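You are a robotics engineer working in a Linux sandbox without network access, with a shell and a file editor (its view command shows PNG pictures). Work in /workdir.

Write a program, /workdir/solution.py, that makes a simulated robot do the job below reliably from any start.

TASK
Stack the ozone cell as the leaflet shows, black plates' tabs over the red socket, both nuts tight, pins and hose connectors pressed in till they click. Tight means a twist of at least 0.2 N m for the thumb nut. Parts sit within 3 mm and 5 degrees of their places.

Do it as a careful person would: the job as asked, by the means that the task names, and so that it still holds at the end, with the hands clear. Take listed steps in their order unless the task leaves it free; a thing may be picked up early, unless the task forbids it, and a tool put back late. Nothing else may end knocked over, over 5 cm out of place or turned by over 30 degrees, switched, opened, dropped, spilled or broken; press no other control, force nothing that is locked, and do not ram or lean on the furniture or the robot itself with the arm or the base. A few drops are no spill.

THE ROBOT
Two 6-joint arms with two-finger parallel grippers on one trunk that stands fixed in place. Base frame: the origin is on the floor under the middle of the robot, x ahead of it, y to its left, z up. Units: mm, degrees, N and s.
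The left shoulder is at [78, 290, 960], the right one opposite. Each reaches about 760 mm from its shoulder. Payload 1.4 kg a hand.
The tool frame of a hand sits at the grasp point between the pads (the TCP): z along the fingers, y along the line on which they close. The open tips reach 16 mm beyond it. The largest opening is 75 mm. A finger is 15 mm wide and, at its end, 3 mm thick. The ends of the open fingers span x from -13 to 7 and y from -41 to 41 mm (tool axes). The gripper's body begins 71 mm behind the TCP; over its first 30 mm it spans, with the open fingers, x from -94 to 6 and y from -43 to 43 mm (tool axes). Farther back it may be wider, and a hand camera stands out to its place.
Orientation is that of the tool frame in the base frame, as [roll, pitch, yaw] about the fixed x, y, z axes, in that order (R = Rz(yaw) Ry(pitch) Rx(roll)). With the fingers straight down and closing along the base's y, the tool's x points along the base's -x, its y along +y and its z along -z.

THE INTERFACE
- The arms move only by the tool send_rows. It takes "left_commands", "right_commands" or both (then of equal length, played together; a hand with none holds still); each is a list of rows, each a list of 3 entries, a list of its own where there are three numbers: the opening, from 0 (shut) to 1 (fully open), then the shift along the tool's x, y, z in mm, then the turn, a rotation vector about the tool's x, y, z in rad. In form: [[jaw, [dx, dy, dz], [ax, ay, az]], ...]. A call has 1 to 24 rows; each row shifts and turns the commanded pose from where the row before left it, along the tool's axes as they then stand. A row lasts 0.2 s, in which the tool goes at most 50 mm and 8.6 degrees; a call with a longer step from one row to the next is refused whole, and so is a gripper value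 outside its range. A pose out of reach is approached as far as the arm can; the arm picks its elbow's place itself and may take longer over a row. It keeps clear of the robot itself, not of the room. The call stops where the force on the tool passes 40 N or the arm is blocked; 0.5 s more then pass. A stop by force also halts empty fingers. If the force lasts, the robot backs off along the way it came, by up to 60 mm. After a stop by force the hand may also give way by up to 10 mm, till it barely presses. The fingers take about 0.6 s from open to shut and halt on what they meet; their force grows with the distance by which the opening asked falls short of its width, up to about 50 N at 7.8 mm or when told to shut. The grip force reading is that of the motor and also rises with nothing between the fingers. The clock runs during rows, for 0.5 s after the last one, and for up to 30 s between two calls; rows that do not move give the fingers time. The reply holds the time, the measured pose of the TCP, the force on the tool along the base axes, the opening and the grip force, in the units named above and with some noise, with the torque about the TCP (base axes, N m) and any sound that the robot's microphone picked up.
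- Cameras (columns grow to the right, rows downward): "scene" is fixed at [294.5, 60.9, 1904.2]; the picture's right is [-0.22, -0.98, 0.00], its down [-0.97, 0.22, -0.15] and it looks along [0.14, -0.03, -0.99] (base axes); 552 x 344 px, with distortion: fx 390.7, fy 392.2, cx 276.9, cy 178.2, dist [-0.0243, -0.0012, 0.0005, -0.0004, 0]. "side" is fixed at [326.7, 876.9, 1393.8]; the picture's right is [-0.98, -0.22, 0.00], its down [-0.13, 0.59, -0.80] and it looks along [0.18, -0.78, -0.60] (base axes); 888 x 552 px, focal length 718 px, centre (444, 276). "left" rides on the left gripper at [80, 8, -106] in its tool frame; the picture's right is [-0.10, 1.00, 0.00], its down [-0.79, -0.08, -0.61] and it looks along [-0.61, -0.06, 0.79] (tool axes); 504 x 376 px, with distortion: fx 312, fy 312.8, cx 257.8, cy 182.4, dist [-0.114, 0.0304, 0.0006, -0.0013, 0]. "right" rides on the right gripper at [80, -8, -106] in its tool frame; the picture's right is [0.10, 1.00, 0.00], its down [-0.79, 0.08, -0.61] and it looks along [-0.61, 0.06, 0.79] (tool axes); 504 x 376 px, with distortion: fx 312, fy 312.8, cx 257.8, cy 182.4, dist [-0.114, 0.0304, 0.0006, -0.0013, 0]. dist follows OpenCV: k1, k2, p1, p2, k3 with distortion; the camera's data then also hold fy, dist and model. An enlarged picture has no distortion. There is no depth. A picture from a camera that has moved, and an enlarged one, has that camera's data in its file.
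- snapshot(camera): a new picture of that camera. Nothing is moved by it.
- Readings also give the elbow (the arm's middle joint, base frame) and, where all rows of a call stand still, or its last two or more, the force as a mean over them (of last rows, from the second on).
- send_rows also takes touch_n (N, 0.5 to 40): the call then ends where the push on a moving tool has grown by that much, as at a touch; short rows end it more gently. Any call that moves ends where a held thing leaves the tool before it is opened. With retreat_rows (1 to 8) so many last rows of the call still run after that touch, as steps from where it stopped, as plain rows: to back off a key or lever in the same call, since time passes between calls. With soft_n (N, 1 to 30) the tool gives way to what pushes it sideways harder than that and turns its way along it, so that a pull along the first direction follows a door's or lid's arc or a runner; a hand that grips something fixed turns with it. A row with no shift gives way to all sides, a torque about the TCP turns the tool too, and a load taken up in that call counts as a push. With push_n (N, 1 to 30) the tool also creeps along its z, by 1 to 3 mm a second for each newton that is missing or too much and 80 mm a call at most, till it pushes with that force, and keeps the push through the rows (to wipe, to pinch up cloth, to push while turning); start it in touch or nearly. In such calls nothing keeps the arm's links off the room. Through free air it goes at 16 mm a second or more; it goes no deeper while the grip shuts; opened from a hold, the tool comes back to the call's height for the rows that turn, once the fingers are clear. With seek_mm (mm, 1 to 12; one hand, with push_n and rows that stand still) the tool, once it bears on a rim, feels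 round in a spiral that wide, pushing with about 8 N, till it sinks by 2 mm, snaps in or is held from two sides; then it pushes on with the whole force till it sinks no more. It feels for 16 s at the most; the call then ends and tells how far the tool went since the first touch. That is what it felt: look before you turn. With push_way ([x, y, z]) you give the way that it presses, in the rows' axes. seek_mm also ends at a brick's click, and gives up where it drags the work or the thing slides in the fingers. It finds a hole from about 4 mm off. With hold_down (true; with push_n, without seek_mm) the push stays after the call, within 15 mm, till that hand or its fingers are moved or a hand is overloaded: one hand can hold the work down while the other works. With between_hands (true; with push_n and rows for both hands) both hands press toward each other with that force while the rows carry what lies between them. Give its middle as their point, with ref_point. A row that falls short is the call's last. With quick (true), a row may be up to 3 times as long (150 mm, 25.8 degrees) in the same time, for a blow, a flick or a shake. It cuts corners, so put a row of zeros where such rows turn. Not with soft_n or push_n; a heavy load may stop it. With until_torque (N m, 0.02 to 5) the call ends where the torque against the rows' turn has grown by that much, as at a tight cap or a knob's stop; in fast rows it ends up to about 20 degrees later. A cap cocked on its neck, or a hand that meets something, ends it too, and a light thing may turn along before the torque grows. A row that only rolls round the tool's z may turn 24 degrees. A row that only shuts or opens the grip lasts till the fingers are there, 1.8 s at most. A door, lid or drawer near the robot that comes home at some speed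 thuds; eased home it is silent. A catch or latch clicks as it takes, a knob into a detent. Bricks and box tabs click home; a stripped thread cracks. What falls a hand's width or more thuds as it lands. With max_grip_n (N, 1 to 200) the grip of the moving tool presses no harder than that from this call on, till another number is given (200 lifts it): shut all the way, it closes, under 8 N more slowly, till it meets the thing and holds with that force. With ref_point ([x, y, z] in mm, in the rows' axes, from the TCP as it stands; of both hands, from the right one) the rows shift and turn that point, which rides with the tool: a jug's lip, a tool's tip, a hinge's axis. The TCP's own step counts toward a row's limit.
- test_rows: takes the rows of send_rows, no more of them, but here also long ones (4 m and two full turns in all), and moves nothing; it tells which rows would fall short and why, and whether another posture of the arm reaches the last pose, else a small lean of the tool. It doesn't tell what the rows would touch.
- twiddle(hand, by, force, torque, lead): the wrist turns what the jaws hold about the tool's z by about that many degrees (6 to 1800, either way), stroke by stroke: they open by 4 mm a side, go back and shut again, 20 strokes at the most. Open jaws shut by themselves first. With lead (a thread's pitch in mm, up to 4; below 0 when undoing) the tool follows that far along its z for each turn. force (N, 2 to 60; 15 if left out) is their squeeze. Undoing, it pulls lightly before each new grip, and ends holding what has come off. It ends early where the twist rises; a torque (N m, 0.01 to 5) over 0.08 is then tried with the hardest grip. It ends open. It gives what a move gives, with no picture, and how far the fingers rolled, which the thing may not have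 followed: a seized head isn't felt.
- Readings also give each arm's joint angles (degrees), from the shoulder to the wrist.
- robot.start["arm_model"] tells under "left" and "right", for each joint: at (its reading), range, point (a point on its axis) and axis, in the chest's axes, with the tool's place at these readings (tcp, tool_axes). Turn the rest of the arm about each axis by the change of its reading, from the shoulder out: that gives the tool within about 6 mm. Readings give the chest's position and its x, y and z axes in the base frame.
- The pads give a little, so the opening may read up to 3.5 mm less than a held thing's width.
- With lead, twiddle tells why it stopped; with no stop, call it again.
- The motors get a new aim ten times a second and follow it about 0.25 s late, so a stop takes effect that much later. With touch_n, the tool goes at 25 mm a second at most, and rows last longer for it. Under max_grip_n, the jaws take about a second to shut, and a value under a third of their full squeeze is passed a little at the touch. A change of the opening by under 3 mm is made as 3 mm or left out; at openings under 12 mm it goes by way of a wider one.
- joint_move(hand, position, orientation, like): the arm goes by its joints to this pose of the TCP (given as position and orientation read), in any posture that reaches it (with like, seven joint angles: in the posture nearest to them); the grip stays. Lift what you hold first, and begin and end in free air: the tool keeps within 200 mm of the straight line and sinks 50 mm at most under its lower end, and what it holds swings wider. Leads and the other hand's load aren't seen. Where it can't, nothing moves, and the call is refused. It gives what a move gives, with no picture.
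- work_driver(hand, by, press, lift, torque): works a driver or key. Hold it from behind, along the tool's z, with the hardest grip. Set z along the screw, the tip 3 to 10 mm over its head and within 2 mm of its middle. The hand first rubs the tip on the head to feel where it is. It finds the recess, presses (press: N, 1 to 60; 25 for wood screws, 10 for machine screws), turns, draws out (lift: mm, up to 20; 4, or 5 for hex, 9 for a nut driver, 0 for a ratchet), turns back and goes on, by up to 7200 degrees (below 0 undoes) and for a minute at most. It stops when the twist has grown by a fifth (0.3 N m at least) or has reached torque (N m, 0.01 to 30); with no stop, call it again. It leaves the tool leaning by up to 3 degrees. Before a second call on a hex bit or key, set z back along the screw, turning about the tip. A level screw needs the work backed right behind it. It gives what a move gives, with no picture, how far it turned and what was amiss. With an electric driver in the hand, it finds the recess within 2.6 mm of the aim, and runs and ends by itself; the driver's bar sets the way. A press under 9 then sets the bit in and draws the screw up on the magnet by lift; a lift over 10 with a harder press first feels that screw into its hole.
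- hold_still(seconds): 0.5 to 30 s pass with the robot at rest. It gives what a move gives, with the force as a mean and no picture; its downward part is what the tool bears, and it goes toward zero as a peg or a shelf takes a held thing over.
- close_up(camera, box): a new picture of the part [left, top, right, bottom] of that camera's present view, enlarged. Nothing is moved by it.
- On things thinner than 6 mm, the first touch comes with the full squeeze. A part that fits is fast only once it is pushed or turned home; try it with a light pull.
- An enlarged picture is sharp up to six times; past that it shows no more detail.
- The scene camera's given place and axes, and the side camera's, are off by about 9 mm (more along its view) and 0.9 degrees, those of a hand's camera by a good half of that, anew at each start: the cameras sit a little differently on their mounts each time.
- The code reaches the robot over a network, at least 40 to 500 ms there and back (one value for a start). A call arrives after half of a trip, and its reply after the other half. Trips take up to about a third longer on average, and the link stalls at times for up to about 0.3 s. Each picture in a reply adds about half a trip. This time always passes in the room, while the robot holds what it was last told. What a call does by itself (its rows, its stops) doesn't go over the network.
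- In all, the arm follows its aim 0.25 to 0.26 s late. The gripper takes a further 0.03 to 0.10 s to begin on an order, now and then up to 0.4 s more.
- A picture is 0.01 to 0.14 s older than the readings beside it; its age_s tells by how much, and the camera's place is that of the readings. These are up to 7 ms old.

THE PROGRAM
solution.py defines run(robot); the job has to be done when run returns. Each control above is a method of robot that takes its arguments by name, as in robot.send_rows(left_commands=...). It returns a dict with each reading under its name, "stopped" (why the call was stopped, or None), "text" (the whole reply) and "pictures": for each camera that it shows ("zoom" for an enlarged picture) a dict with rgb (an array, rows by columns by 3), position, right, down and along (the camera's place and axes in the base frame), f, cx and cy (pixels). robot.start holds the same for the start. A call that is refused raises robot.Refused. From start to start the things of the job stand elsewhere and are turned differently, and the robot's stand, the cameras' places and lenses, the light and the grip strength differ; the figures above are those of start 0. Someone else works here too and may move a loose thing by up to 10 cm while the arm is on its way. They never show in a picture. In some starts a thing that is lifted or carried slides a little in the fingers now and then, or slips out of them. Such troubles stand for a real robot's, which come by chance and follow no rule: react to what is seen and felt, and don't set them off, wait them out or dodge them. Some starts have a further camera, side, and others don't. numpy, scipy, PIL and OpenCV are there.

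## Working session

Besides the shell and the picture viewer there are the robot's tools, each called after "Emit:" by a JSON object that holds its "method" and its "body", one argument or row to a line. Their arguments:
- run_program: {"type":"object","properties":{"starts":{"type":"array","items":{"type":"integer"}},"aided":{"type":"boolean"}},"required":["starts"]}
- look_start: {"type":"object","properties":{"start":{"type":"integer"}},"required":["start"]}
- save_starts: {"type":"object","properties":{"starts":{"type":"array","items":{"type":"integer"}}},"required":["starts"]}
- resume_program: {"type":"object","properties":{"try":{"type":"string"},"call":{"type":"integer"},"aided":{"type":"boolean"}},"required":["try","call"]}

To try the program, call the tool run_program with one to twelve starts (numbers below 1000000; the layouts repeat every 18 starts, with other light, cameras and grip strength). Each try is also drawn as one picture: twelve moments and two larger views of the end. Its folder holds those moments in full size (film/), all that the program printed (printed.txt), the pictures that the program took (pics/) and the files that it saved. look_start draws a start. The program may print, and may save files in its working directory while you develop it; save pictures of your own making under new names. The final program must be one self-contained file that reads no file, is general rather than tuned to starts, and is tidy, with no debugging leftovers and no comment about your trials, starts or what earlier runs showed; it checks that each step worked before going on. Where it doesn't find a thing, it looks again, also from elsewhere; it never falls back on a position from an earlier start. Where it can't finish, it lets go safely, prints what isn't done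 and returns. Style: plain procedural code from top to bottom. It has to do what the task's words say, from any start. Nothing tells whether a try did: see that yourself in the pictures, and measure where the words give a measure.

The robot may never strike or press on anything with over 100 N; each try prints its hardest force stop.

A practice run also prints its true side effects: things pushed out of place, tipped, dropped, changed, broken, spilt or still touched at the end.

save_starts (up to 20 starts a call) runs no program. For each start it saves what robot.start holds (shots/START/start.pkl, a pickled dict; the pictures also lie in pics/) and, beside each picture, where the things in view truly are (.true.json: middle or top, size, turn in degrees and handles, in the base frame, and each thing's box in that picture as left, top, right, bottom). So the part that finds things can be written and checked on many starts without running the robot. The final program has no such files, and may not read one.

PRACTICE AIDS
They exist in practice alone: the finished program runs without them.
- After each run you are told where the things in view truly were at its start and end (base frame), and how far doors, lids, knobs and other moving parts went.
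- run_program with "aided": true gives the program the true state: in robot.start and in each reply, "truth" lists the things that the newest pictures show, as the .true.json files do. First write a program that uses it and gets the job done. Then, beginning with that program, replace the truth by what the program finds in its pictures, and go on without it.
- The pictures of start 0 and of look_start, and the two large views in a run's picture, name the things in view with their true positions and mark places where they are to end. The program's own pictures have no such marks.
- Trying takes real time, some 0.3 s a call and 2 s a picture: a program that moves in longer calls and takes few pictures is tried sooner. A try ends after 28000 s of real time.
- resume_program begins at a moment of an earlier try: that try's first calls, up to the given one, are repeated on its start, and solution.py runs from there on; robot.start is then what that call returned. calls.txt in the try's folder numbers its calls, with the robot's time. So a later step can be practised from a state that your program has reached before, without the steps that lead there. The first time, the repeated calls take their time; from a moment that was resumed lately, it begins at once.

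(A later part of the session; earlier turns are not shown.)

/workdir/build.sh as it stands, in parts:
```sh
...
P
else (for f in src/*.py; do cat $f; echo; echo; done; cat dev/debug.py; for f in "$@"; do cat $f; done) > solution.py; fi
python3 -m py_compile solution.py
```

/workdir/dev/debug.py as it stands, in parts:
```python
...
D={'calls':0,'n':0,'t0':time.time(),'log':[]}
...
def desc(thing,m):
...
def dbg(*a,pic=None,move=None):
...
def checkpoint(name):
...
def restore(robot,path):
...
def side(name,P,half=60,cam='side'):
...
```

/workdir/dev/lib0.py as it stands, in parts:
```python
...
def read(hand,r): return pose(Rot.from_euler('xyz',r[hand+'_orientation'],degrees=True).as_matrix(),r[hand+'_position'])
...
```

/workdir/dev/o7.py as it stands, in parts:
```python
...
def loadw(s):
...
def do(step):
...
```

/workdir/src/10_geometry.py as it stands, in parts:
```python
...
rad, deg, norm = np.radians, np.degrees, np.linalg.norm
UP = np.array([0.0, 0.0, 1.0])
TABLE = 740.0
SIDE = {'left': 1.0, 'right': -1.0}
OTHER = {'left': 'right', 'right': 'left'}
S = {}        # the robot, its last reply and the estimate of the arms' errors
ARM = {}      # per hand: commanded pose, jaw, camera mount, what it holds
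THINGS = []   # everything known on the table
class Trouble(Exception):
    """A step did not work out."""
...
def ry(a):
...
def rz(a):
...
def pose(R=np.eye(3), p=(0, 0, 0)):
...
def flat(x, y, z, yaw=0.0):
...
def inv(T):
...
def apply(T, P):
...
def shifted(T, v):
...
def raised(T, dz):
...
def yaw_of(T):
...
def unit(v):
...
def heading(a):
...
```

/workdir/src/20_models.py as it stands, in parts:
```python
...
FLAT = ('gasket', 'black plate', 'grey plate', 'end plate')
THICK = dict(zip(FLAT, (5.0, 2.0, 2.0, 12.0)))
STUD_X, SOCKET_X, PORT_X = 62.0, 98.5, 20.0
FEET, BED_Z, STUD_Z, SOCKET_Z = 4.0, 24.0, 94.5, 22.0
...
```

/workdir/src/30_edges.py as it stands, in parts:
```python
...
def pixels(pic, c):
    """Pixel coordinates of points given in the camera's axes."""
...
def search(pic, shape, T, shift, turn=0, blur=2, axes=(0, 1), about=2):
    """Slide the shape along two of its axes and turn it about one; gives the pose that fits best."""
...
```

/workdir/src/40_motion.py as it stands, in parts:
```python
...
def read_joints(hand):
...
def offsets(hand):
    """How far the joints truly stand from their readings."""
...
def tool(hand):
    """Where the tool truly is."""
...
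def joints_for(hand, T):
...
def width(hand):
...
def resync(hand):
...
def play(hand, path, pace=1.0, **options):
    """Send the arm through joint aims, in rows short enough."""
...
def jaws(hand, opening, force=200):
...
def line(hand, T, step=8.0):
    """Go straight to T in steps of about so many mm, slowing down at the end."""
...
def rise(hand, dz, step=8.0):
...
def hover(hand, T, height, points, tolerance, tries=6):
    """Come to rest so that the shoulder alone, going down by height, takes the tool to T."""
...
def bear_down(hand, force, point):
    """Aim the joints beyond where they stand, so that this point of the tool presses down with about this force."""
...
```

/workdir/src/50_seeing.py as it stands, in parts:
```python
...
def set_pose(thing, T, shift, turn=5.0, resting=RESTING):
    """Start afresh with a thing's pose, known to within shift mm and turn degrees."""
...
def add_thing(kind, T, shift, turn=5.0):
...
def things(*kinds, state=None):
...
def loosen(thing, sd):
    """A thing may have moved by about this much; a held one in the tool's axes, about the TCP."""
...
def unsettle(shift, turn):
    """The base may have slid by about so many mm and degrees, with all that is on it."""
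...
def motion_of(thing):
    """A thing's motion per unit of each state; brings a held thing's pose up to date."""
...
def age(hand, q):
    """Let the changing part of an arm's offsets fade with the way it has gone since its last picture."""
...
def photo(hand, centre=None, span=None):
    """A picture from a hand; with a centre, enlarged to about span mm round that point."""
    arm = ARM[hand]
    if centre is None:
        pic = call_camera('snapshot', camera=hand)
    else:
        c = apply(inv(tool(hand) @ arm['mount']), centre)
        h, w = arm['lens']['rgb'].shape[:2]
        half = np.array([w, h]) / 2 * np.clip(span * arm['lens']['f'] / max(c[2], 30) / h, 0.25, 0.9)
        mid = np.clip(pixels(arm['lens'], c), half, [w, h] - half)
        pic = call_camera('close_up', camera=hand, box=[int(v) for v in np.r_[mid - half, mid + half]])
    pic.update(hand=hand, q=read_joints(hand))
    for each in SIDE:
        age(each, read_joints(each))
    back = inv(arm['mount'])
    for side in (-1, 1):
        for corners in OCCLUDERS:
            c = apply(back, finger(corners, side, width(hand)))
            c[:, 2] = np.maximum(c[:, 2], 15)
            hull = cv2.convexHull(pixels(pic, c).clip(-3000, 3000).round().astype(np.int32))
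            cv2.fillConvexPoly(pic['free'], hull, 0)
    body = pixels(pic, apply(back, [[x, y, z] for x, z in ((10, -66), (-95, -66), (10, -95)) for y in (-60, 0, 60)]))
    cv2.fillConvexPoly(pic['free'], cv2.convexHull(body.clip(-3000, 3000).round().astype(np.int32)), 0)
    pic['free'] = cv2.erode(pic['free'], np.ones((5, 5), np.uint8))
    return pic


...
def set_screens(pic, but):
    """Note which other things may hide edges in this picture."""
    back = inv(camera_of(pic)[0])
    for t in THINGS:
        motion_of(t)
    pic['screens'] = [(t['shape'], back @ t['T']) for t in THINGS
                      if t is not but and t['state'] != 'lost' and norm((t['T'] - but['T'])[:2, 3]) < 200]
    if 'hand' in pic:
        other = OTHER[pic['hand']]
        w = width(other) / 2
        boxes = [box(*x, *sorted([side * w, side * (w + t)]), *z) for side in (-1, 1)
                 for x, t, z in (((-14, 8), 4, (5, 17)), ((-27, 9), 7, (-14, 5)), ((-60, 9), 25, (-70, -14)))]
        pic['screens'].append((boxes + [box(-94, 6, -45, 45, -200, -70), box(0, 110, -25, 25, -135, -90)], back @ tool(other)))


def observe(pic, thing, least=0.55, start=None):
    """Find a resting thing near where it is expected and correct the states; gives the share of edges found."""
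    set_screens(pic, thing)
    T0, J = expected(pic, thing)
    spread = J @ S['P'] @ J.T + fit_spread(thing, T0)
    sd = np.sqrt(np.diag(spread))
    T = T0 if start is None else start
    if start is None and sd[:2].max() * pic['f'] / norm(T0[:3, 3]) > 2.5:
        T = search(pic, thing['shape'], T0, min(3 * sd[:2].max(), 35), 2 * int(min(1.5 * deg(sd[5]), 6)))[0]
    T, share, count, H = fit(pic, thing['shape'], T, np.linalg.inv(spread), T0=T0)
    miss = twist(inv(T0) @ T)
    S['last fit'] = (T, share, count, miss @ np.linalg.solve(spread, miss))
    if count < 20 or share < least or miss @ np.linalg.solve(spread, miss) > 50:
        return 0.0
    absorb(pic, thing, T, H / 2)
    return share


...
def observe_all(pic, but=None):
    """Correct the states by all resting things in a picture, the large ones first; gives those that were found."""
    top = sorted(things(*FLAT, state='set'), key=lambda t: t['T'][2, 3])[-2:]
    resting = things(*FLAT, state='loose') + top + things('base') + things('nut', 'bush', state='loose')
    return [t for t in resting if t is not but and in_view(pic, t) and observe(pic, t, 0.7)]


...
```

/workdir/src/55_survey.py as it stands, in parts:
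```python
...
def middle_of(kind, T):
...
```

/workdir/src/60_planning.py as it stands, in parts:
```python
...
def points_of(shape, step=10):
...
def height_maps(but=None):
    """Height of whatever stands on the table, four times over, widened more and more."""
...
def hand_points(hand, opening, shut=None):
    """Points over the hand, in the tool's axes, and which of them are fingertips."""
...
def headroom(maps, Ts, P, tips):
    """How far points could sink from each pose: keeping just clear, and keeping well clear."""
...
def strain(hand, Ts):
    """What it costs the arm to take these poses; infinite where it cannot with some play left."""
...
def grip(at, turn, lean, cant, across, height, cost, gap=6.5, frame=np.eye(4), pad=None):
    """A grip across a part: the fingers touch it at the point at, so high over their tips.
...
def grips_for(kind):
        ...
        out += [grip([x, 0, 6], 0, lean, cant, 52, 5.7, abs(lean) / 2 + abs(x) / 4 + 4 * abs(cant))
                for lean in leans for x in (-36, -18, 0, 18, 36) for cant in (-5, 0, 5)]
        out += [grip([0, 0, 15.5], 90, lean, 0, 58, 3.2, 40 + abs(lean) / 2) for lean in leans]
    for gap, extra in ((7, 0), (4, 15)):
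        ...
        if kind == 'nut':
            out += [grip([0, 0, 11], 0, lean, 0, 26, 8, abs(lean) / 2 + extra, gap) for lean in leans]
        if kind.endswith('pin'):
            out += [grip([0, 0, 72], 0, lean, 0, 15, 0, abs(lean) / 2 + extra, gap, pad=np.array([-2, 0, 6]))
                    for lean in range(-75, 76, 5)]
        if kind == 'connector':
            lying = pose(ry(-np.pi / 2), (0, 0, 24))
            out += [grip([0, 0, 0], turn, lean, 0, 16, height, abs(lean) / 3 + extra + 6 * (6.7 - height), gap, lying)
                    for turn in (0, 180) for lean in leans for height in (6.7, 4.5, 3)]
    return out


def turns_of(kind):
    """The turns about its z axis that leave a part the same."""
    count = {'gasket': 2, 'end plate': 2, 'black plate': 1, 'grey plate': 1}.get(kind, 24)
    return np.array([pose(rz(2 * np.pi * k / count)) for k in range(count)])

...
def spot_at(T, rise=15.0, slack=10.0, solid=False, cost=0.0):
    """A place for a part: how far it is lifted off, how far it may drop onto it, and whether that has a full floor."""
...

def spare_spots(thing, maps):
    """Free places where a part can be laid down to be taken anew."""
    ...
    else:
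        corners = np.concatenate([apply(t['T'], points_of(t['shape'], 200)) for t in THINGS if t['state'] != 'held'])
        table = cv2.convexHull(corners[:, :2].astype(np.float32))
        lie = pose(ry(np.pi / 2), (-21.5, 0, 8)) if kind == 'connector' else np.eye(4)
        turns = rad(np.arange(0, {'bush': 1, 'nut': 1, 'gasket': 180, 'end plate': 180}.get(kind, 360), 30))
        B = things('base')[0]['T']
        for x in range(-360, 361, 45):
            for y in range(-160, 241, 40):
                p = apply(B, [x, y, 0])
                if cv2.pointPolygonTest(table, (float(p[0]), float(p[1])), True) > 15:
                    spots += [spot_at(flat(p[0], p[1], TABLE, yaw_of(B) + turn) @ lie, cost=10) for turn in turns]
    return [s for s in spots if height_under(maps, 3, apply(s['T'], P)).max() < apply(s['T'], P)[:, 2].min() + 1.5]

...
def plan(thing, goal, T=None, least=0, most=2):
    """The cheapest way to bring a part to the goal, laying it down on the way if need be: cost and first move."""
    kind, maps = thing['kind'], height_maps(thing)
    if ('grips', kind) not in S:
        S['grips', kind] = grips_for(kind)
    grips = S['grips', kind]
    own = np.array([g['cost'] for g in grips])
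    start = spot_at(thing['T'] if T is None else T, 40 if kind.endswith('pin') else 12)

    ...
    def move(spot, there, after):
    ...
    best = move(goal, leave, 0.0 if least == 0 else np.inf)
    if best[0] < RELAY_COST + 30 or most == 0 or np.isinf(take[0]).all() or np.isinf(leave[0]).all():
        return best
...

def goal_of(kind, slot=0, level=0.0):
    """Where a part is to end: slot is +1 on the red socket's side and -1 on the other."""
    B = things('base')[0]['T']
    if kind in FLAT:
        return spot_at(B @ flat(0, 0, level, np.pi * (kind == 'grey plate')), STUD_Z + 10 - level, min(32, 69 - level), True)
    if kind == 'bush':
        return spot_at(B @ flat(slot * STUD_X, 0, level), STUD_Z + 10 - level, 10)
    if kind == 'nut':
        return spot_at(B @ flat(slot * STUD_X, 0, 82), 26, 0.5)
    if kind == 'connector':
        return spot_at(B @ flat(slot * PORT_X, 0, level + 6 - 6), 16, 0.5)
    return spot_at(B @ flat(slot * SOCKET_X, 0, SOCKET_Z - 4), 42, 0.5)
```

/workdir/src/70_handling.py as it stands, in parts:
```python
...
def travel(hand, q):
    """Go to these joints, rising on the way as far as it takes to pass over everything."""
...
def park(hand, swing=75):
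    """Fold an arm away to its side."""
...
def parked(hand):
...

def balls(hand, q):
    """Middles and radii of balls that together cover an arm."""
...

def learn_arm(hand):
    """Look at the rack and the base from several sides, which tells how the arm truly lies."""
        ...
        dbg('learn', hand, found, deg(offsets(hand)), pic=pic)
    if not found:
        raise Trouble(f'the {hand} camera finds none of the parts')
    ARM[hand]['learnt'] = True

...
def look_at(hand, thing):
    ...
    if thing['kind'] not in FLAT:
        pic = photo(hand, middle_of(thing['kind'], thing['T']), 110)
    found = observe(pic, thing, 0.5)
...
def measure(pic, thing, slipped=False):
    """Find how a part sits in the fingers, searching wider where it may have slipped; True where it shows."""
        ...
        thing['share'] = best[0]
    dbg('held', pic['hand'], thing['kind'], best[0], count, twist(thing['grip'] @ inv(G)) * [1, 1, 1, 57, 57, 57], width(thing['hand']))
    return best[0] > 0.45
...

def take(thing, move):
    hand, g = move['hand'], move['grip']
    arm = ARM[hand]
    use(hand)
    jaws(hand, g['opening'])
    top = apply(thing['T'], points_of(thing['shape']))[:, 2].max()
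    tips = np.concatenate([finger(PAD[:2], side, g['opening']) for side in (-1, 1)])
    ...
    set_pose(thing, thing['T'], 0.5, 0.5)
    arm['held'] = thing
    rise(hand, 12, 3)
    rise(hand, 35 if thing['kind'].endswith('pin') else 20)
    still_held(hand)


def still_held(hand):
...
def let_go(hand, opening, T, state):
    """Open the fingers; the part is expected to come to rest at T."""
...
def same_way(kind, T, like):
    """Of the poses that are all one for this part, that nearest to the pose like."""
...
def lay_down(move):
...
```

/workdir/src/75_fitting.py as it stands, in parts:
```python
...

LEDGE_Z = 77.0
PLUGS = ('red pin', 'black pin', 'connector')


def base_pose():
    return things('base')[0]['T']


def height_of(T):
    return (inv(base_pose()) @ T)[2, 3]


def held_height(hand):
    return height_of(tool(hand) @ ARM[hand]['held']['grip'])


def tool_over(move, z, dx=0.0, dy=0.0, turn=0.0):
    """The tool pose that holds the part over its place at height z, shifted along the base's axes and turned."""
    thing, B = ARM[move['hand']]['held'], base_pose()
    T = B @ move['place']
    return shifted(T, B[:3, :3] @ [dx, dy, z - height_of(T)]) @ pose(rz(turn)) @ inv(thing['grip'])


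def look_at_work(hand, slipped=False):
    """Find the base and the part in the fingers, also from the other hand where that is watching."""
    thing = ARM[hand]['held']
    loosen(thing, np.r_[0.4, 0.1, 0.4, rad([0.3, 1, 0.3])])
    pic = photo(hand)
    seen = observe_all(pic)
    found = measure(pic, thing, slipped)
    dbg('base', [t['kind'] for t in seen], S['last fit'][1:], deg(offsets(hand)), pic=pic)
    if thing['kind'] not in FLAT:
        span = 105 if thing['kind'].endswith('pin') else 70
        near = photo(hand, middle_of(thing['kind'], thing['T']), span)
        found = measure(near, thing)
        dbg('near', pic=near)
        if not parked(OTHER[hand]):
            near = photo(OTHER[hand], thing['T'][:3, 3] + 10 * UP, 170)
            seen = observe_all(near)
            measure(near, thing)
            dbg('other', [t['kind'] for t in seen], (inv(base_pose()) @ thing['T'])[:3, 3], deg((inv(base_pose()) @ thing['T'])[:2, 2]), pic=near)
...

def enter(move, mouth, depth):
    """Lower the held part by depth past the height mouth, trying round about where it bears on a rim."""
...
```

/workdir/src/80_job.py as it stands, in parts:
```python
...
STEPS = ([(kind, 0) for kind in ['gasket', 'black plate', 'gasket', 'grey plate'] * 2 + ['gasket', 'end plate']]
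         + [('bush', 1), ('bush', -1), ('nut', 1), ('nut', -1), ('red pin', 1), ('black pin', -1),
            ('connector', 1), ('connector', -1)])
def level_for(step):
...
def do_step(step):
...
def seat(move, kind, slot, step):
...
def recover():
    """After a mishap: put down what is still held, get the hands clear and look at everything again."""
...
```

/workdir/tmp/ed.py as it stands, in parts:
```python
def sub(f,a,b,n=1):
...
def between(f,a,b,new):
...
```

```bash
cd /workdir && cp -r src tmp/src_0700 && python3 - <<'E'
import sys; sys.path.insert(0,'tmp')
from ed import *
# no observer arm
between('src/70_handling.py','def balls','def learn_arm','')
between('src/50_seeing.py',"    if 'hand' in pic:\n        other = OTHER","def observe(pic","\n\n")
sub('src/50_seeing.py',"""    for each in SIDE:
        age(each, read_joints(each))
""","""    age(hand, pic['q'])
""")
sub('src/70_handling.py',"dbg('held', pic['hand'], thing['kind']","dbg('held', thing['kind']")
between('src/75_fitting.py','LEDGE_Z = 77.0','def enter(','''LEDGE_Z = 77.0


def base_pose():
    return things('base')[0]['T']


def height_of(T):
    return (inv(base_pose()) @ T)[2, 3]


def held_height(hand):
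    return height_of(tool(hand) @ ARM[hand]['held']['grip'])


def place_for(move):
    return move['spot']['host']['T'] @ move['place']


def tool_over(move, z, dx=0.0, dy=0.0, turn=0.0):
    """The tool pose that holds the part over its place at height z, shifted along the base's axes and turned."""
    T = place_for(move)
    T = shifted(T, base_pose()[:3, :3] @ [dx, dy, z - height_of(T)]) @ pose(rz(turn))
    return T @ inv(ARM[move['hand']]['held']['grip'])


def look_at_work(hand, slipped=False):
    """Find the base and the part in the fingers; True where the part shows."""
    thing = ARM[hand]['held']
    loosen(thing, np.r_[0.4, 0.1, 0.4, rad([0.3, 1, 0.3])])
    pic = photo(hand)
    seen = observe_all(pic)
    dbg('base', [t['kind'] for t in seen], S['last fit'][1:], deg(offsets(hand)), pic=pic)
    found = measure(pic, thing, slipped)
    if thing['kind'] not in FLAT:
        near = photo(hand, middle_of(thing['kind'], thing['T']), 105 if thing['kind'] in PINS else 70)
        found = measure(near, thing, not found)
        dbg('near', pic=near)
    return found


def view_of_place(move, z):
    """A tool pose near the one over the place from which the camera sees the base past the part."""
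    hand, over = move['hand'], tool_over(move, z)
    if ARM[hand]['held']['kind'] in FLAT:
        return ([T for T in (tool_over(move, z, 0, dy) for dy in (50, -50)) if np.isfinite(strain(hand, T))] + [over])[0]
    mount, maps = ARM[hand]['mount'], height_maps()
    back = -unit((over @ mount)[:3, 2] * [1, 1, 0])
    target = apply(base_pose(), [0.6 * (inv(base_pose()) @ place_for(move))[0, 3], 0, 60])
    views = [shifted(over, back * d + UP * up) for d in range(0, 151, 30) for up in (0, 25)]
    rows = [pixels(ARM[hand]['lens'], apply(inv(T @ mount), target))[1] for T in views]
    room = headroom(maps, np.array(views), *hand_points(hand, width(hand)))[1]
    cost = np.maximum(70 - np.array(rows), 0) + np.arange(len(views)) + strain(hand, np.array(views)) / 5 + 1000 * (room < 5)
    return views[cost.argmin()]


def bring_over(move, z):
    """Carry the held part to height z over its place, and look at both on the way."""
    hand, spot = move['hand'], move['spot']
    thing = ARM[hand]['held']
    move['place'] = inv(spot['host']['T']) @ same_way(thing['kind'], spot['T'], spot['T'] @ move['turned'] @ thing['grip'])
    view = view_of_place(move, z)
    travel(hand, joints_for(hand, view))
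    hover(hand, view, 0, np.zeros((1, 3)), 99, tries=1)
    still_held(hand)
    if not look_at_work(hand, True):
        raise Trouble(f'the {thing["kind"]} does not show in the fingers')
    if thing['kind'] not in FLAT:
        line(hand, tool_over(move, z), 15)


''')
open('src/77_plugs.py','w').write('''# ---------------------------------------------------------------- pins and hose connectors

TAB_Z = {'red pin': 44.5, 'black pin': 51.3}


def lean_of(hand):
    return deg(np.arccos(-tool(hand)[2, 2]))


def peck(move, high, low, enough):
    """Dip the held part from one height to another, round about its place, till it gets below enough."""
    hand = move['hand']
    about = [heading(a)[:2] * r for r in (1.5, 3) for a in rad([0, 120, 240, 180, 300, 60])]
    for dx, dy in [(0, 0), (0, 0)] + about:
        line(hand, tool_over(move, high, dx, dy), 3)
        dbg(' up', dx, dy, where(hand))
        line(hand, tool_over(move, low, dx, dy), 2)
        dbg('peck', where(hand), true_of(hand))
        still_held(hand)
        if held_height(hand) < enough:
            return True
    return False


def press_home(move):
    """Press the held plug down harder and harder; True where it clicks."""
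    hand = move['hand']
    tip = ARM[hand]['held']['grip'][:3, 3]
    line(hand, tool_over(move, held_height(hand)), 3)
    clicked = False
    try:
        for force in range(4, 37, 4):
            bear_down(hand, force, tip)
            dbg('push', force, where(hand), true_of(hand))
            clicked = 'click' in S['reply']['text']
            if clicked:
                break
            play(hand, [joints_for(hand, tool_over(move, held_height(hand)))])
        bear_down(hand, 0, tip)
    except Stopped:
        clicked = 'click' in S['reply']['text']
    return clicked


def plug_in(move):
    """Put a pin or a connector into its place. A hand that leans far only leaves it standing there."""
    hand = move['hand']
    thing = ARM[hand]['held']
    bring_over(move, STUD_Z + 12)
    dbg('over', where(hand), true_of(hand))
    upright = lean_of(hand) < 27
    if thing['kind'] in PINS:
        enter(move, TAB_Z[thing['kind']], 4)
        if not peck(move, TAB_Z[thing['kind']] - 3, SOCKET_Z - 2, SOCKET_Z + 3):
            raise Trouble('the pin does not pass the tabs')
        if upright:
            peck(move, SOCKET_Z + 4, SOCKET_Z - 10, SOCKET_Z - 2.5)
    else:
        mouth = height_of(move['spot']['host']['T']) + 18
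        enter(move, mouth, 2.5)
        line(hand, tool_over(move, mouth - 14), 2)
        dbg('port', where(hand), true_of(hand))
    clicked = upright and press_home(move)
    T = raised(place_for(move), held_height(hand) - height_of(place_for(move)))
    let_go(hand, move['grip']['opening'], T, 'set' if clicked else 'loose')
    if not clicked:
        thing['stands'] = True
        set_pose(thing, T, 1.0, 1.0, np.r_[2, rad([5, 5])])
    rise(hand, 40, 5)
    return clicked
''')
sub('src/20_models.py',"THICK = dict(","PINS = ('red pin', 'black pin')\nTHICK = dict(")
# planner
sub('src/60_planning.py',"""            out += [grip([0, 0, 72], 0, lean, 0, 15, 0, abs(lean) / 2 + extra, gap, pad=np.array([-2, 0, 6]))
                    for lean in range(-75, 76, 5)]
        if kind == 'connector':
            lying = pose(ry(-np.pi / 2), (0, 0, 24))
            out += [grip([0, 0, 0], turn, lean, 0, 16, height, abs(lean) / 3 + extra + 6 * (6.7 - height), gap, lying)
                    for turn in (0, 180) for lean in leans for height in (6.7, 4.5, 3)]
""","""            out += [grip([0, 0, 72], 0, lean, 0, 15, 0, 1.5 * abs(lean - 8) + extra, gap, pad=np.array([-2, 0, 6]))
                    for lean in range(-75, 76, 5)]
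        if kind == 'connector':
            lying = pose(ry(-np.pi / 2), (0, 0, 24))
            out += [grip([0, 0, 0], turn, lean, 0, 16, height, 45 - abs(lean) + extra + 6 * (6.7 - height), gap, lying)
                    for turn in (0, 180) for lean in leans for height in (6.7, 4.5, 3)]
        if kind == 'standing connector':
            out += [grip([0, 0, 41], 0, lean, 0, 11, 8, 1.5 * abs(lean - 8) + extra, gap) for lean in leans]
""")
sub('src/60_planning.py',"if kind.endswith('pin'):\n            out","if kind in PINS:\n            out")
sub('src/60_planning.py',"""    if ('grips', kind) not in S:
        S['grips', kind] = grips_for(kind)
    grips = S['grips', kind]
""","""    style = 'standing connector' if kind == 'connector' and thing['T'][2, 2] > 0.7 else kind
    if ('grips', style) not in S:
        S['grips', style] = grips_for(style)
    grips = S['grips', style]
""")
sub('src/60_planning.py',"40 if kind.endswith('pin') else 12","40 if kind in PINS else 12")
sub('src/60_planning.py',"""    if kind.endswith('pin'):
        return [spot_at(thing['home'], 40)]
    else:
        corners = np.concatenate([apply(t['T'], points_of(t['shape'], 200)) for t in THINGS if t['state'] != 'held'])
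        table = cv2.convexHull(corners[:, :2].astype(np.float32))
        lie = pose(ry(np.pi / 2), (-21.5, 0, 8)) if kind == 'connector' else np.eye(4)
        turns = rad(np.arange(0, {'bush': 1, 'nut': 1, 'gasket': 180, 'end plate': 180}.get(kind, 360), 30))
        B = things('base')[0]['T']
        for x in range(-360, 361, 45):
            for y in range(-160, 241, 40):
                p = apply(B, [x, y, 0])
                if cv2.pointPolygonTest(table, (float(p[0]), float(p[1])), True) > 15:
                    spots += [spot_at(flat(p[0], p[1], TABLE, yaw_of(B) + turn) @ lie, cost=10) for turn in turns]
""","""    corners = np.concatenate([apply(t['T'], points_of(t['shape'], 200)) for t in THINGS if t['state'] != 'held'])
    table = cv2.convexHull(corners[:, :2].astype(np.float32))
    lie = lying(kind)
    turns = rad(np.arange(0, {'bush': 1, 'nut': 1, 'gasket': 180, 'end plate': 180}.get(kind, 360), 30))
    B = things('base')[0]['T']
    for x in range(-360, 361, 45):
        for y in range(-160, 241, 40):
            p = apply(B, [x, y, 0])
            if cv2.pointPolygonTest(table, (float(p[0]), float(p[1])), True) > 15:
                spots += [spot_at(flat(p[0], p[1], TABLE, yaw_of(B) + turn) @ lie, cost=10) for turn in turns]
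""")
sub('src/60_planning.py',"def spare_spots(","""def lying(kind):
    \"\"\"How a part lies on the table, with its middle over the origin.\"\"\"
    if kind in PINS:
        return pose(ry(np.pi / 2 - 0.078), (-50, 0, 2.9))
    return pose(ry(np.pi / 2), (-21.5, 0, 8)) if kind == 'connector' else np.eye(4)


def spare_spots(""")
sub('src/60_planning.py',"""            lying = pose(ry(-np.pi / 2), (0, 0, 24))
""","""            level = pose(ry(-np.pi / 2), (0, 0, 24))
""")
sub('src/60_planning.py',"gap, lying)","gap, level)")
sub('src/60_planning.py',"most == 0 or np.isinf","most == 0 or thing['T'][2, 2] > 0.7 and kind in PINS + ('connector',) or np.isinf")
between('src/60_planning.py','def goal_of',None,'''def goal_of(kind, slot=0, level=0.0):
    """Where a part is to end: slot is +1 on the red socket's side and -1 on the other."""
    host = things('base')[0]
    B = host['T']
    if kind in FLAT:
        spot = spot_at(B @ flat(0, 0, level, np.pi * (kind == 'grey plate')), STUD_Z + 10 - level, min(32, 69 - level), True)
    elif kind == 'bush':
        spot = spot_at(B @ flat(slot * STUD_X, 0, level), STUD_Z + 10 - level, 10)
    elif kind == 'nut':
        spot = spot_at(B @ flat(slot * STUD_X, 0, 82), 26, 0.5)
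    elif kind == 'connector':
        host = things('end plate')[0]
        spot = spot_at(host['T'] @ flat(slot * PORT_X * np.sign(host['T'][:3, 0] @ B[:3, 0]), 0, 10), 36, 0.5)
    else:
        spot = spot_at(B @ flat(slot * SOCKET_X, 0, SOCKET_Z - 4), 60, 0.5)
    return dict(spot, host=host)
''')
sub('src/70_handling.py',"35 if thing['kind'].endswith('pin') else 20","35 if thing['kind'] in PINS else 20")
E
cat > dev/o8.py <<'E'
exec(open('/workdir/dev/o7.py').read().split("if __name__=='__main__':\n  for s in SS:\n    loadw")[0])
def built(upto):
    for k in range(upto):
        kind,slot=STEPS[k]; t=(things(kind,state='loose')+[None])[0] or add_thing(kind,np.eye(4),1); T=goal_of(kind,slot,level_for(k))['T']
        if kind=='nut': T=raised(T,-4)
        t.update(T=T,state='set')
def again(step):
    kind,slot=STEPS[step]; g=goal_of(kind,slot,level_for(step)); t=min(things(kind),key=lambda t:norm((t['T']-g['T'])[:3,3]))
    c,m=plan(t,g); return '+'+desc(t,m) if np.isfinite(c) else '+FAIL'
if __name__=='__main__':
  for s in SS:
    loadw(s); built(14); t0=time.time(); R=[do(k)+again(k) for k in range(14,len(STEPS))]
    print('==',s,'%.0fs'%(time.time()-t0),' | '.join(R))
E
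time python3 dev/o8.py 0 1 4 5 6 9 11 13 15 16
```

```text
== 0 1s red(470,-355) r[w15 70/0>70/0 d0]+l[w15 15/0>15/0 d0] | bla(514,-329) r[w15 35/0>35/0 d0]+r[w15 35/0>35/0 d0] | con(429,-285) r[w16 -14/-15>75/0 d0]+l[w11 20/0>20/0 d0] | con(347,-415) FAIL+l[w11 25/0>25/0 d0]
== 1 4s red(684,113) l[w15 50/0>50/0 d0]+l[w15 10/0>10/0 d0] | bla(719,150) l[w15 55/0>55/0 d0]+l[w15 10/0>10/0 d0] | con(671,16) r[w16 43/-15>45/0 d0]@446,250,748 l[w16 45/0>-45/0 d0]+l[w11 10/0>10/0 d0] | con(620,232) FAIL+l[w11 10/0>10/0 d0]
== 4 8s red(429,-313) r[w15 55/0>55/0 d0]+l[w15 10/0>10/0 d0] | bla(473,-327) r[w15 20/0>20/0 d0]+l[w15 10/0>10/0 d0] | con(272,-2) r[w16 -35/0>55/0 d0]+l[w11 10/0>10/0 d0] | con(578,-253) r[w16 30/0>-60/0 d0]+l[w11 10/0>10/0 d0]Traceback (most recent call last):
  File "<string>", line 8, in do
  File "/workdir/src/80_job.py", line 22, in choose
    raise Trouble(f'no {kind} can be reached')
Trouble: no red pin can be reached

During handling of the above exception, another exception occurred:

Traceback (most recent call last):
  File "/workdir/dev/o8.py", line 12, in <module>
    loadw(s); built(14); t0=time.time(); R=[do(k)+again(k) for k in range(14,len(STEPS))]
                                            ~~^^^
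  File "<string>", line 10, in do
IndexError: list index out of range

real	0m13.370s
user	0m13.414s
sys	0m0.128s
```

```bash
cd /workdir && python3 - <<'E'
import sys; sys.path.insert(0,'tmp')
from ed import *
sub('src/50_seeing.py',"""    if start is None and sd[:2].max() * pic['f'] / norm(T0[:3, 3]) > 2.5:
        T = search(pic, thing['shape'], T0, min(3 * sd[:2].max(), 35), 2 * int(min(1.5 * deg(sd[5]), 6)))[0]
""","""    upright = int(np.abs(thing['T'][2, :3]).argmax())
    level = [k for k in range(3) if k != upright]
    doubt = sd[level].max() + sd[3:][level].max() * (upright == 2) * norm(middle_of(thing['kind'], np.eye(4)))
    if start is None and doubt * pic['f'] / norm(T0[:3, 3]) > 2.5:
        turn = 0 if upright == 2 and len(turns_of(thing['kind'])) > 2 else 2 * int(min(1.5 * deg(sd[3 + upright]), 6))
        T = search(pic, thing['shape'], T0, min(3 * doubt, 35), turn, axes=level, about=upright)[0]
""")
sub('src/60_planning.py',"count = {'gasket': 2, 'end plate': 2, 'black plate': 1, 'grey plate': 1}.get(kind, 24)","count = {'gasket': 2, 'end plate': 2, 'black plate': 1, 'grey plate': 1, 'base': 1}.get(kind, 24)")
sub('src/50_seeing.py',"observe(pic, t, 0.7)]","observe(pic, t, 0.5 if t['kind'] == 'base' and top else 0.7)]")
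sub('src/70_handling.py',"""    rise(hand, 12, 3)
    rise(hand, 35 if thing['kind'] in PINS else 20)
    still_held(hand)
""","""

def lift(hand):
    rise(hand, 12, 3)
    rise(hand, 35 if ARM[hand]['held']['kind'] in PINS else 20)
    still_held(hand)
""")
sub('src/70_handling.py',"""    if not found:
        set_pose(thing, thing['T'], 8, 6)
""","""    if not found:
        loosen(thing, np.r_[8, 8, 0, 0, 0, rad(6)])
""")
sub('src/70_handling.py',"photo(hand, middle_of(thing['kind'], thing['T']), 110)","photo(hand, middle_of(thing['kind'], thing['T']), 130 if thing['kind'] in PINS else 110)")
sub('src/80_job.py',"""        take(thing, move)
        if not move['final']:
            lay_down(move)
            continue
        return seat(move, kind, slot, step)
""","""        standing = kind == 'connector' and thing['T'][2, 2] > 0.7
        take(thing, move)
        if not standing:
            lift(move['hand'])
        if not move['final']:
            lay_down(move)
        elif kind in PINS + ('connector',):
            if plug_in(move, standing):
                return
        else:
            return seat(move, kind, slot, step)
""")
sub('src/75_fitting.py',"""    move['place'] = inv(spot['host']['T']) @ same_way(thing['kind'], spot['T'], spot['T'] @ move['turned'] @ thing['grip'])
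    view =""","""    view =""")
sub('src/75_fitting.py',"""    hand, spot = move['hand'], move['spot']
    thing = ARM[hand]['held']
    view =""","""    hand = move['hand']
    thing = ARM[hand]['held']
    view =""")
sub('src/70_handling.py',"""    arm['held'] = thing
""","""    arm['held'] = thing
    if move['final']:
        spot = move['spot']
        move['place'] = spot['on host'] @ inv(spot['T']) @ same_way(thing['kind'], spot['T'], spot['T'] @ move['turned'] @ grip)
""")
sub('src/60_planning.py',"    return dict(spot, host=host)","    return {**spot, 'host': host, 'on host': inv(host['T']) @ spot['T']}")
between('src/77_plugs.py','def plug_in',None,'''def plug_in(move, standing):
    """Put a pin or a connector into its place; True where it clicked. A hand that leans far only leaves it standing there."""
    hand = move['hand']
    thing = ARM[hand]['held']
    if not standing:
        bring_over(move, STUD_Z + 12)
    dbg('over', where(hand), true_of(hand))
    upright = lean_of(hand) < 37
    if thing['kind'] in PINS:
        enter(move, TAB_Z[thing['kind']], 4)
        if not peck(move, TAB_Z[thing['kind']] - 3, SOCKET_Z - 2, SOCKET_Z + 3):
            raise Trouble('the pin does not pass the tabs')
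        if upright:
            peck(move, SOCKET_Z + 4, SOCKET_Z - 10, SOCKET_Z - 2.5)
    elif not standing:
        mouth = height_of(move['spot']['host']['T']) + 18
        enter(move, mouth, 2.5)
        line(hand, tool_over(move, mouth - 14), 2)
        dbg('port', where(hand), true_of(hand))
    clicked = upright and press_home(move)
    T = raised(place_for(move), held_height(hand) - height_of(place_for(move)))
    let_go(hand, move['grip']['opening'], T, 'set' if clicked else 'loose')
    if not clicked:
        set_pose(thing, T, 1.0, 1.0, np.r_[2, rad([5, 5])])
    rise(hand, 40, 5)
    dbg('left', T[:3, 3], true_of(hand, thing))
    return clicked
''')
open('dev/debug.py','a').write('''NAMES={'red pin':'red terminal pin','black pin':'black terminal pin','connector':'hose connector','nut':'thumb nut'}
def where(hand):
    B=base_pose(); T=inv(B)@tool(hand)@ARM[hand]['held']['grip']
    return '%s tilt%s F%s'%(T[:3,3],deg(T[:2,2]),np.array(S['reply'][hand+'_force'])@B[:3,:3])
def true_of(hand,thing=None):
    if not D.get('aided'): return ''
    thing=thing or ARM[hand]['held']; motion_of(thing); p=middle_of(thing['kind'],thing['T'])
    r=S['robot'].snapshot(camera=hand); D['calls']+=1
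    c=[(norm(t['centre']-p),np.array(t['centre']),t['tilt']) for t in r.get('truth',[]) if t['name']==NAMES[thing['kind']]]
    if not c: return 'TRUE ?'
    d,c,tilt=min(c,key=lambda c:c[0]); return 'TRUE %s tilt %d err %s'%(c,tilt,p-c)
''')
E
cat > dev/n9.py <<'E'
@guarded
def run(robot):
    restore(robot,'026_start6/ck_tight'); D.update(limit=450,aided=True,real=1500); S['reply']=robot.start
    for h in SIDE:
        dbg(h,width(h),ARM[h]['held'] is None,deg(ARM[h]['q']),deg(read_joints(h)))
    dbg([(t['kind'],t['state'],(inv(base_pose())@t['T'])[:3,3]) for t in things('nut','bush','end plate','connector',*PINS)])
    for t in things('bush'): p=(inv(base_pose())@t['T'])[0,3]; t['T']=base_pose()@flat(np.sign(p)*STUD_X,0,69)
    S['nut']['T']=base_pose()@flat(STUD_X,0,78); S['nut']['state']='set'
    for h in SIDE:
        if not parked(h):
            resync(h); ARM[h]['held']=None; jaws(h,45); rise(h,40)
    for t in things('end plate'): loosen(t,[.5,.5,1,0,0,.005])
    unsettle(1,0.3)
    for step in (14,16,15,17):
        try: do_step(step)
        except Trouble as e:
            dbg('TROUBLE',e); recover()
        checkpoint(str(step))
    for h in SIDE: park(h)
    side('s2',apply(base_pose(),[0,0,60]),70)
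E
./build.sh dev/n9.py; tail -22 runs/026_start6/log.txt | cut -c1-150; sed -n 500,512p runs/026_start6/calls.txt | cut -c1-150
```

```text
485 turn 2064 [60.1 0.7 78.3] yaw -83 aim [62. -0. 78.3] -84 tilt [-0.2 -0. ] (3.00 -2.50 0.20) (0.03 0.06 0.14) 24.5
486 turn 2068 [59.9 0.6 78.1] yaw -87 aim [62. -0. 78.3] -88 tilt [-0.2 -0.1] (2.60 -2.20 -0.90) (0.11 -0.12 0.16) 24.5
487 turn 2072 [59.9 0.7 78. ] yaw -90 aim [62. -0. 78.2] -92 tilt [-0.2 0. ] (1.10 -1.60 0.30) (0.03 -0.14 0.20) 24.5
488 turn 2076 [59.7 0.6 78. ] yaw -94 aim [62. -0. 78.2] -96 tilt [-0.2 0. ] (1.30 -1.60 0.40) (0.03 -0.14 0.13) 24.5
489 turn 2080 [59.7 0.4 77.8] yaw -99 aim [62. -0. 78.2] -100 tilt [-0.3 0.1] (1.80 -1.70 0.30) (0.05 -0.18 0.16) 24.5
490 turn 2084 [59.8 0.3 77.7] yaw -103 aim [62. -0. 78.2] -104 tilt [-0.3 0.1] (3.60 -1.20 -0.40) (0.03 -0.15 0.17) 24.5
491 turn 2088 [59.8 0.3 77.7] yaw -107 aim [62. -0. 78.2] -108 tilt [-0.3 0.1] (3.80 -1.50 0.00) (-0.06 0.19 0.19) 24.5
492 turn 2092 [60. 0.3 77.8] yaw -111 aim [62. -0. 78.2] -112 tilt [-0.3 0.1] (1.70 -1.20 -0.80) (0.01 -0.19 0.12) 24.5
493 turn 2096 [59.9 0.3 77.9] yaw -115 aim [62. -0. 78.2] -116 tilt [-0.1 0.3] (4.00 -2.10 -0.70) (0.03 0.21 0.17) 24.5
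494 turn 2100 [60.1 0.5 77.6] yaw -118 aim [62. -0. 78.2] -120 tilt [-0.1 0.3] (-1.20 -1.00 0.10) (-0.01 -0.29 0.21) 24.5
495 turn 2104 [59.9 0.3 77.9] yaw -122 aim [62. -0. 78.2] -124 tilt [-0. 0.3] (2.10 -1.70 0.50) (-0.04 -0.25 0.17) 24.5
496 turn 2108 [59.8 0.5 77.7] yaw -127 aim [62. -0. 78.1] -128 tilt [0.1 0.5] (1.30 -0.40 -0.90) (0.04 0.21 0.15) 24.5
497 turn 2112 [59.7 0.3 77.8] yaw -130 aim [62. -0. 78.1] -132 tilt [-0.1 0.3] (1.20 -0.70 0.10) (-0.08 -0.16 0.16) 24.5
498 turn 2116 [59.9 0.7 77.8] yaw -134 aim [62. -0. 78.1] -136 tilt [0.1 0.3] (0.30 -0.60 0.40) (-0.11 -0.22 0.15) 24.5
499 turn 2120 [59.8 0.7 77.7] yaw -139 aim [62. -0. 78.1] -140 tilt [0.1 0.5] (1.00 -1.10 -0.20) (-0.04 -0.07 0.17) 24.5
500 turn 2124 [59.7 0.2 77.5] yaw -142 aim [62. -0. 78.1] -144 tilt [0.2 0.6] (3.10 -1.10 -0.30) (0.06 0.11 0.19) 24.5
501 turn 2128 [59.9 0.3 77.4] yaw -146 aim [62. -0. 78.1] -148 tilt [0.2 0.5] (2.20 -1.20 -0.20) (0.09 0.26 0.28) 24.5
502 turn 2132 [59.9 0.2 77.5] yaw -149 aim [62. -0. 78.1] -152 tilt [0.3 0.9] (2.90 -2.40 -0.90) (0.18 0.29 0.57) 24.5
503 turn 2136 [60.8 0.3 77.4] yaw -151 aim [62. -0. 78.1] -156 tilt [0.1 0.7] (2.20 -1.70 -0.20) (-0.07 -0.02 0.69) 24.5
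503 end 2136 [60.8 0.3 77.4] yaw -151 aim [62. -0. 78.1] -156 tilt [0.1 0.7] (2.20 -1.70 -0.20) (-0.07 -0.02 0.69) 24.5
506 after <p506>
507 CK tight clock 1360.1 real 634
500 1352.4 s send_rows
501 1353.9 s send_rows
502 1355.4 s send_rows
503 1356.8 s send_rows
504 1358.1 s send_rows
505 1360.1 s send_rows
506 1360.6 s snapshot
507 1361.1 s close_up
```

Emit:
{"method": "resume_program", "body": {
  "try": "026_start6",
  "call": 507,
  "aided": true
}}

```text
start 6: the program ran to its end; ended at 1583 s after 83 calls; force stops 0; side effects: none; picture: runs/034_start6/film.png
truly, at the start (base frame, mm): cell gasket middle [362.0, 343.0, 759.0], turned -84.0 degrees; anode plate middle [525.0, 378.0, 758.0], turned -84.0 degrees; cell gasket middle [444.0, 352.0, 759.0], turned -84.0 degrees; cathode plate middle [608.0, 387.0, 758.0], turned -84.0 degrees; cell gasket middle [412.0, -215.0, 759.0], turned -101.0 degrees; anode plate middle [660.0, -245.0, 758.0], turned -101.0 degrees; cell gasket middle [494.0, -231.0, 759.0], turned -101.0 degrees; cathode plate middle [578.0, -229.0, 758.0], turned -101.0 degrees; cell gasket middle [632.0, -29.0, 759.0], turned -95.0 degrees; end plate middle [623.0, 142.0, 749.0], turned -84.0 degrees; spacer bush middle [365.0, 169.0, 745.0], turned 177.0 degrees; spacer bush middle [442.0, -108.0, 745.0], turned 106.0 degrees; thumb nut middle [379.0, -49.0, 748.0], turned 164.0 degrees; hose connector middle [701.0, -331.0, 748.0], turned -51.0 degrees; red terminal pin middle [533.0, -397.0, 787.0], turned 172.0 degrees; thumb nut middle [372.0, 4.0, 748.0], turned 96.0 degrees
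truly, at the end (base frame, mm): cell gasket middle [501.0, 40.0, 784.0], turned 90.0 degrees; anode plate middle [499.0, 58.0, 774.0], turned -90.0 degrees; cell gasket middle [501.0, 40.0, 770.0], turned 90.0 degrees; cathode plate middle [499.0, 22.0, 795.0], turned 90.0 degrees; cell gasket middle [500.0, 40.0, 791.0], turned -91.0 degrees; anode plate middle [500.0, 57.0, 787.0], turned -90.0 degrees; cell gasket middle [501.0, 40.0, 777.0], turned -90.0 degrees; cathode plate middle [500.0, 23.0, 781.0], turned 90.0 degrees; cell gasket middle [500.0, 39.0, 798.0], turned -90.0 degrees; end plate middle [500.0, 40.0, 809.0], turned -90.0 degrees; spacer bush middle [499.0, 102.0, 817.0], turned -137.0 degrees; spacer bush middle [499.0, -22.0, 818.0], turned 91.0 degrees; thumb nut middle [500.0, 102.0, 830.0], turned -174.0 degrees; hose connector middle [701.0, -331.0, 748.0], turned -51.0 degrees; red terminal pin middle [494.0, -141.0, 750.0], turned -88.0 degrees; thumb nut middle [372.0, 4.0, 748.0], turned 96.0 degrees
EXC
```

```bash
cd /workdir; cut -c1-200 runs/034_start6/log.txt
```

```text
507 left 41.5 True [-25.9 51. 56. 71.1 8.3 81.5] [-25.9 51.1 55.8 71.4 8.8 81.3]
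507 right 32.3 True [-75. -5. 105. 80. 0. 0.] [-75. -6. 105.4 79.8 0.1 0.2]
507 ((end plate set [-0.1 -0.4 57.3]) (bush set [60.9 1.2 63.5]) (bush set [-61.8 0.1 68.7]) (nut set [62. -0. 84.]) (nut loose [-36.4 127.6 -4.5]) (red pin loose [-437.9 -36.1 1.7]) (black pin loose 
509 move 14 red pin [539.6 -398.4 746. ] r[w15 45/0>45/0 d0]
515 look red pin (0.85 111 2.25) [540.2 -397.5 745.9] <p515>
518 down -1.23 [-1.4 1. -1.2] (-0.60 -0.70 0.80)
524 base (end plate base) (0.78 116 3.76) [-0.3 0.3 0.5 1.3 -2.5 -0.6] <p524>
524 held red pin 0.64 94 [0.7 0.1 -0.2 0.3 3.9 -0.2] 13.3
525 held red pin 0.59 163 [0.1 -0.1 -0.2 0.1 1.7 0. ] 13.3
525 near <p525>
527 over [95.4 3.6 102.3] tilt[0.8 -0.7] F[-1.2 2. 0.8] TRUE [498. 137. 885.] tilt 4 err [-1.8 -1.3 1.5]
532 land 0 0.21 [99.5 -0. 45.4] (-0.10 -1.60 2.30) 13.3
533 base (end plate) (0.87 77 1.38) [-0.3 0.4 0.6 1.3 -2.3 -0.7] <p533>
533 held red pin 0.75 73 [-0. -0.1 0.1 0. -0.1 -0. ] 13.3
534 held red pin 0.68 117 [0.1 -0.1 -0. -0. 0.4 0. ] 13.3
534 near <p534>
534 at [97.6 -0.4 44.4]
537 land 1 0.33 [98.1 0.9 44.6] (-1.30 -1.30 2.20) 13.3
538 base (end plate) (0.92 77 0.49) [-0.3 0.3 0.6 1.3 -2.3 -0.6] <p538>
538 held red pin 0.66 83 [-0. -0. 0. 0. -0.1 -0. ] 13.3
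539 held red pin 0.67 134 [0. -0. -0. -0. 0.2 0. ] 13.3
539 near <p539>
539 at [97.8 1.2 44.5]
544 land 2 0.38 [99.7 -0.6 44.4] (-0.70 -1.80 2.80) 13.3
545 base (end plate) (0.95 76 0.04) [-0.3 0.3 0.6 1.3 -2.3 -0.6] <p545>
545 held red pin 0.65 75 [-0. -0. 0. 0. -0. -0.] 13.3
546 held red pin 0.67 120 [0. -0. -0. -0. 0.2 0. ] 13.3
546 near <p546>
546 at [99.5 -0.6 44.5]
551 land 3 0.45 [100.1 0.4 44.4] (-0.30 -1.40 2.30) 13.3
552 base (end plate) (0.95 75 0.06) [-0.3 0.3 0.6 1.3 -2.3 -0.6] <p552>
552 held red pin 0.62 84 [-0. -0. 0. 0. -0.1 -0. ] 13.3
553 held red pin 0.61 134 [0. -0. -0. -0. 0.1 0. ] 13.3
553 near <p553>
553 at [99.9 0.3 44.5]
556 land 4 0.23 [97.3 2.1 44.2] (-2.80 -3.30 2.10) 13.3
557 base (end plate) (0.92 79 0.12) [-0.3 0.3 0.6 1.3 -2.3 -0.6] <p557>
557 held red pin 0.60 83 [-0. -0. 0. 0. -0.1 -0. ] 13.3
558 held red pin 0.62 132 [0. -0. -0. -0. 0.1 0. ] 13.3
558 near <p558>
558 at [97.5 2.2 44.5]
563 land 5 0.41 [99.2 -1.2 44.8] (-2.30 -1.50 1.90) 13.3
564 base (end plate) (0.87 77 0.30) [-0.3 0.3 0.6 1.3 -2.3 -0.6] <p564>
564 held red pin 0.64 73 [-0. -0. 0. 0. -0.1 -0. ] 13.3
565 held red pin 0.66 116 [0. -0. -0. -0. 0.1 0. ] 13.3
565 near <p565>
565 at [99. -1. 44.5]
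569 land 6 0.11 [97.8 1. 44.4] (-2.30 -1.50 2.70) 13.3
570 base (end plate) (0.92 78 0.07) [-0.3 0.3 0.6 1.3 -2.3 -0.6] <p570>
570 held red pin 0.67 75 [-0. -0. 0. 0. -0.1 -0. ] 13.3
571 held red pin 0.65 124 [0. -0. -0. -0. 0.1 0. ] 13.3
571 near <p571>
571 at [97.7 0.9 44.5]
577 land 7 0.15 [99.7 -0.8 44.6] (-2.70 -2.60 2.40) 13.3
578 base (end plate) (0.91 76 0.12) [-0.3 0.3 0.6 1.3 -2.3 -0.6] <p578>
578 held red pin 0.68 75 [-0. -0. 0. 0. -0.1 -0. ] 13.3
579 held red pin 0.68 120 [0. -0. -0. -0. 0.1 0. ] 13.3
579 near <p579>
579 at [99.5 -0.9 44.5]
585 land 8 0.45 [100.2 1.2 44.3] (-2.00 -2.80 3.30) 13.3
586 base (end plate) (0.93 75 0.07) [-0.3 0.3 0.6 1.3 -2.3 -0.6] <p586>
586 held red pin 0.60 85 [-0. -0. 0. 0. -0.1 -0. ] 13.3
587 held red pin 0.61 134 [0. -0. -0. -0. 0.1 0. ] 13.3
587 near <p587>
587 at [100.2 1.3 44.5]
588 TROUBLE the red pin does not go into its place
590 TEXT stopped in row 24 (right hand): the held thing left the tool; the commanded pose is now the measured one
590 EXC ^^^^^^^^^^^^^^^^^^^^^^^^^^^ File "solution.py", line 1709, in lay_down travel(hand, risen(hand, joints_for(hand, T), 30)) ~~~~~~^^^^^^^^^^^^^^^^^^^^^^^^^^^^^^^^^^^^^^^^^^^^ File "solution.py",
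590 CK exc clock 1582.5 real 192
```

```bash
cd /workdir && python3 tmp/mont.py tmp/a.png 2 1 runs/034_start6/p515.jpg runs/034_start6/p524.jpg runs/034_start6/p525.jpg runs/034_start6/p534.jpg
```

```text
(no output)
```

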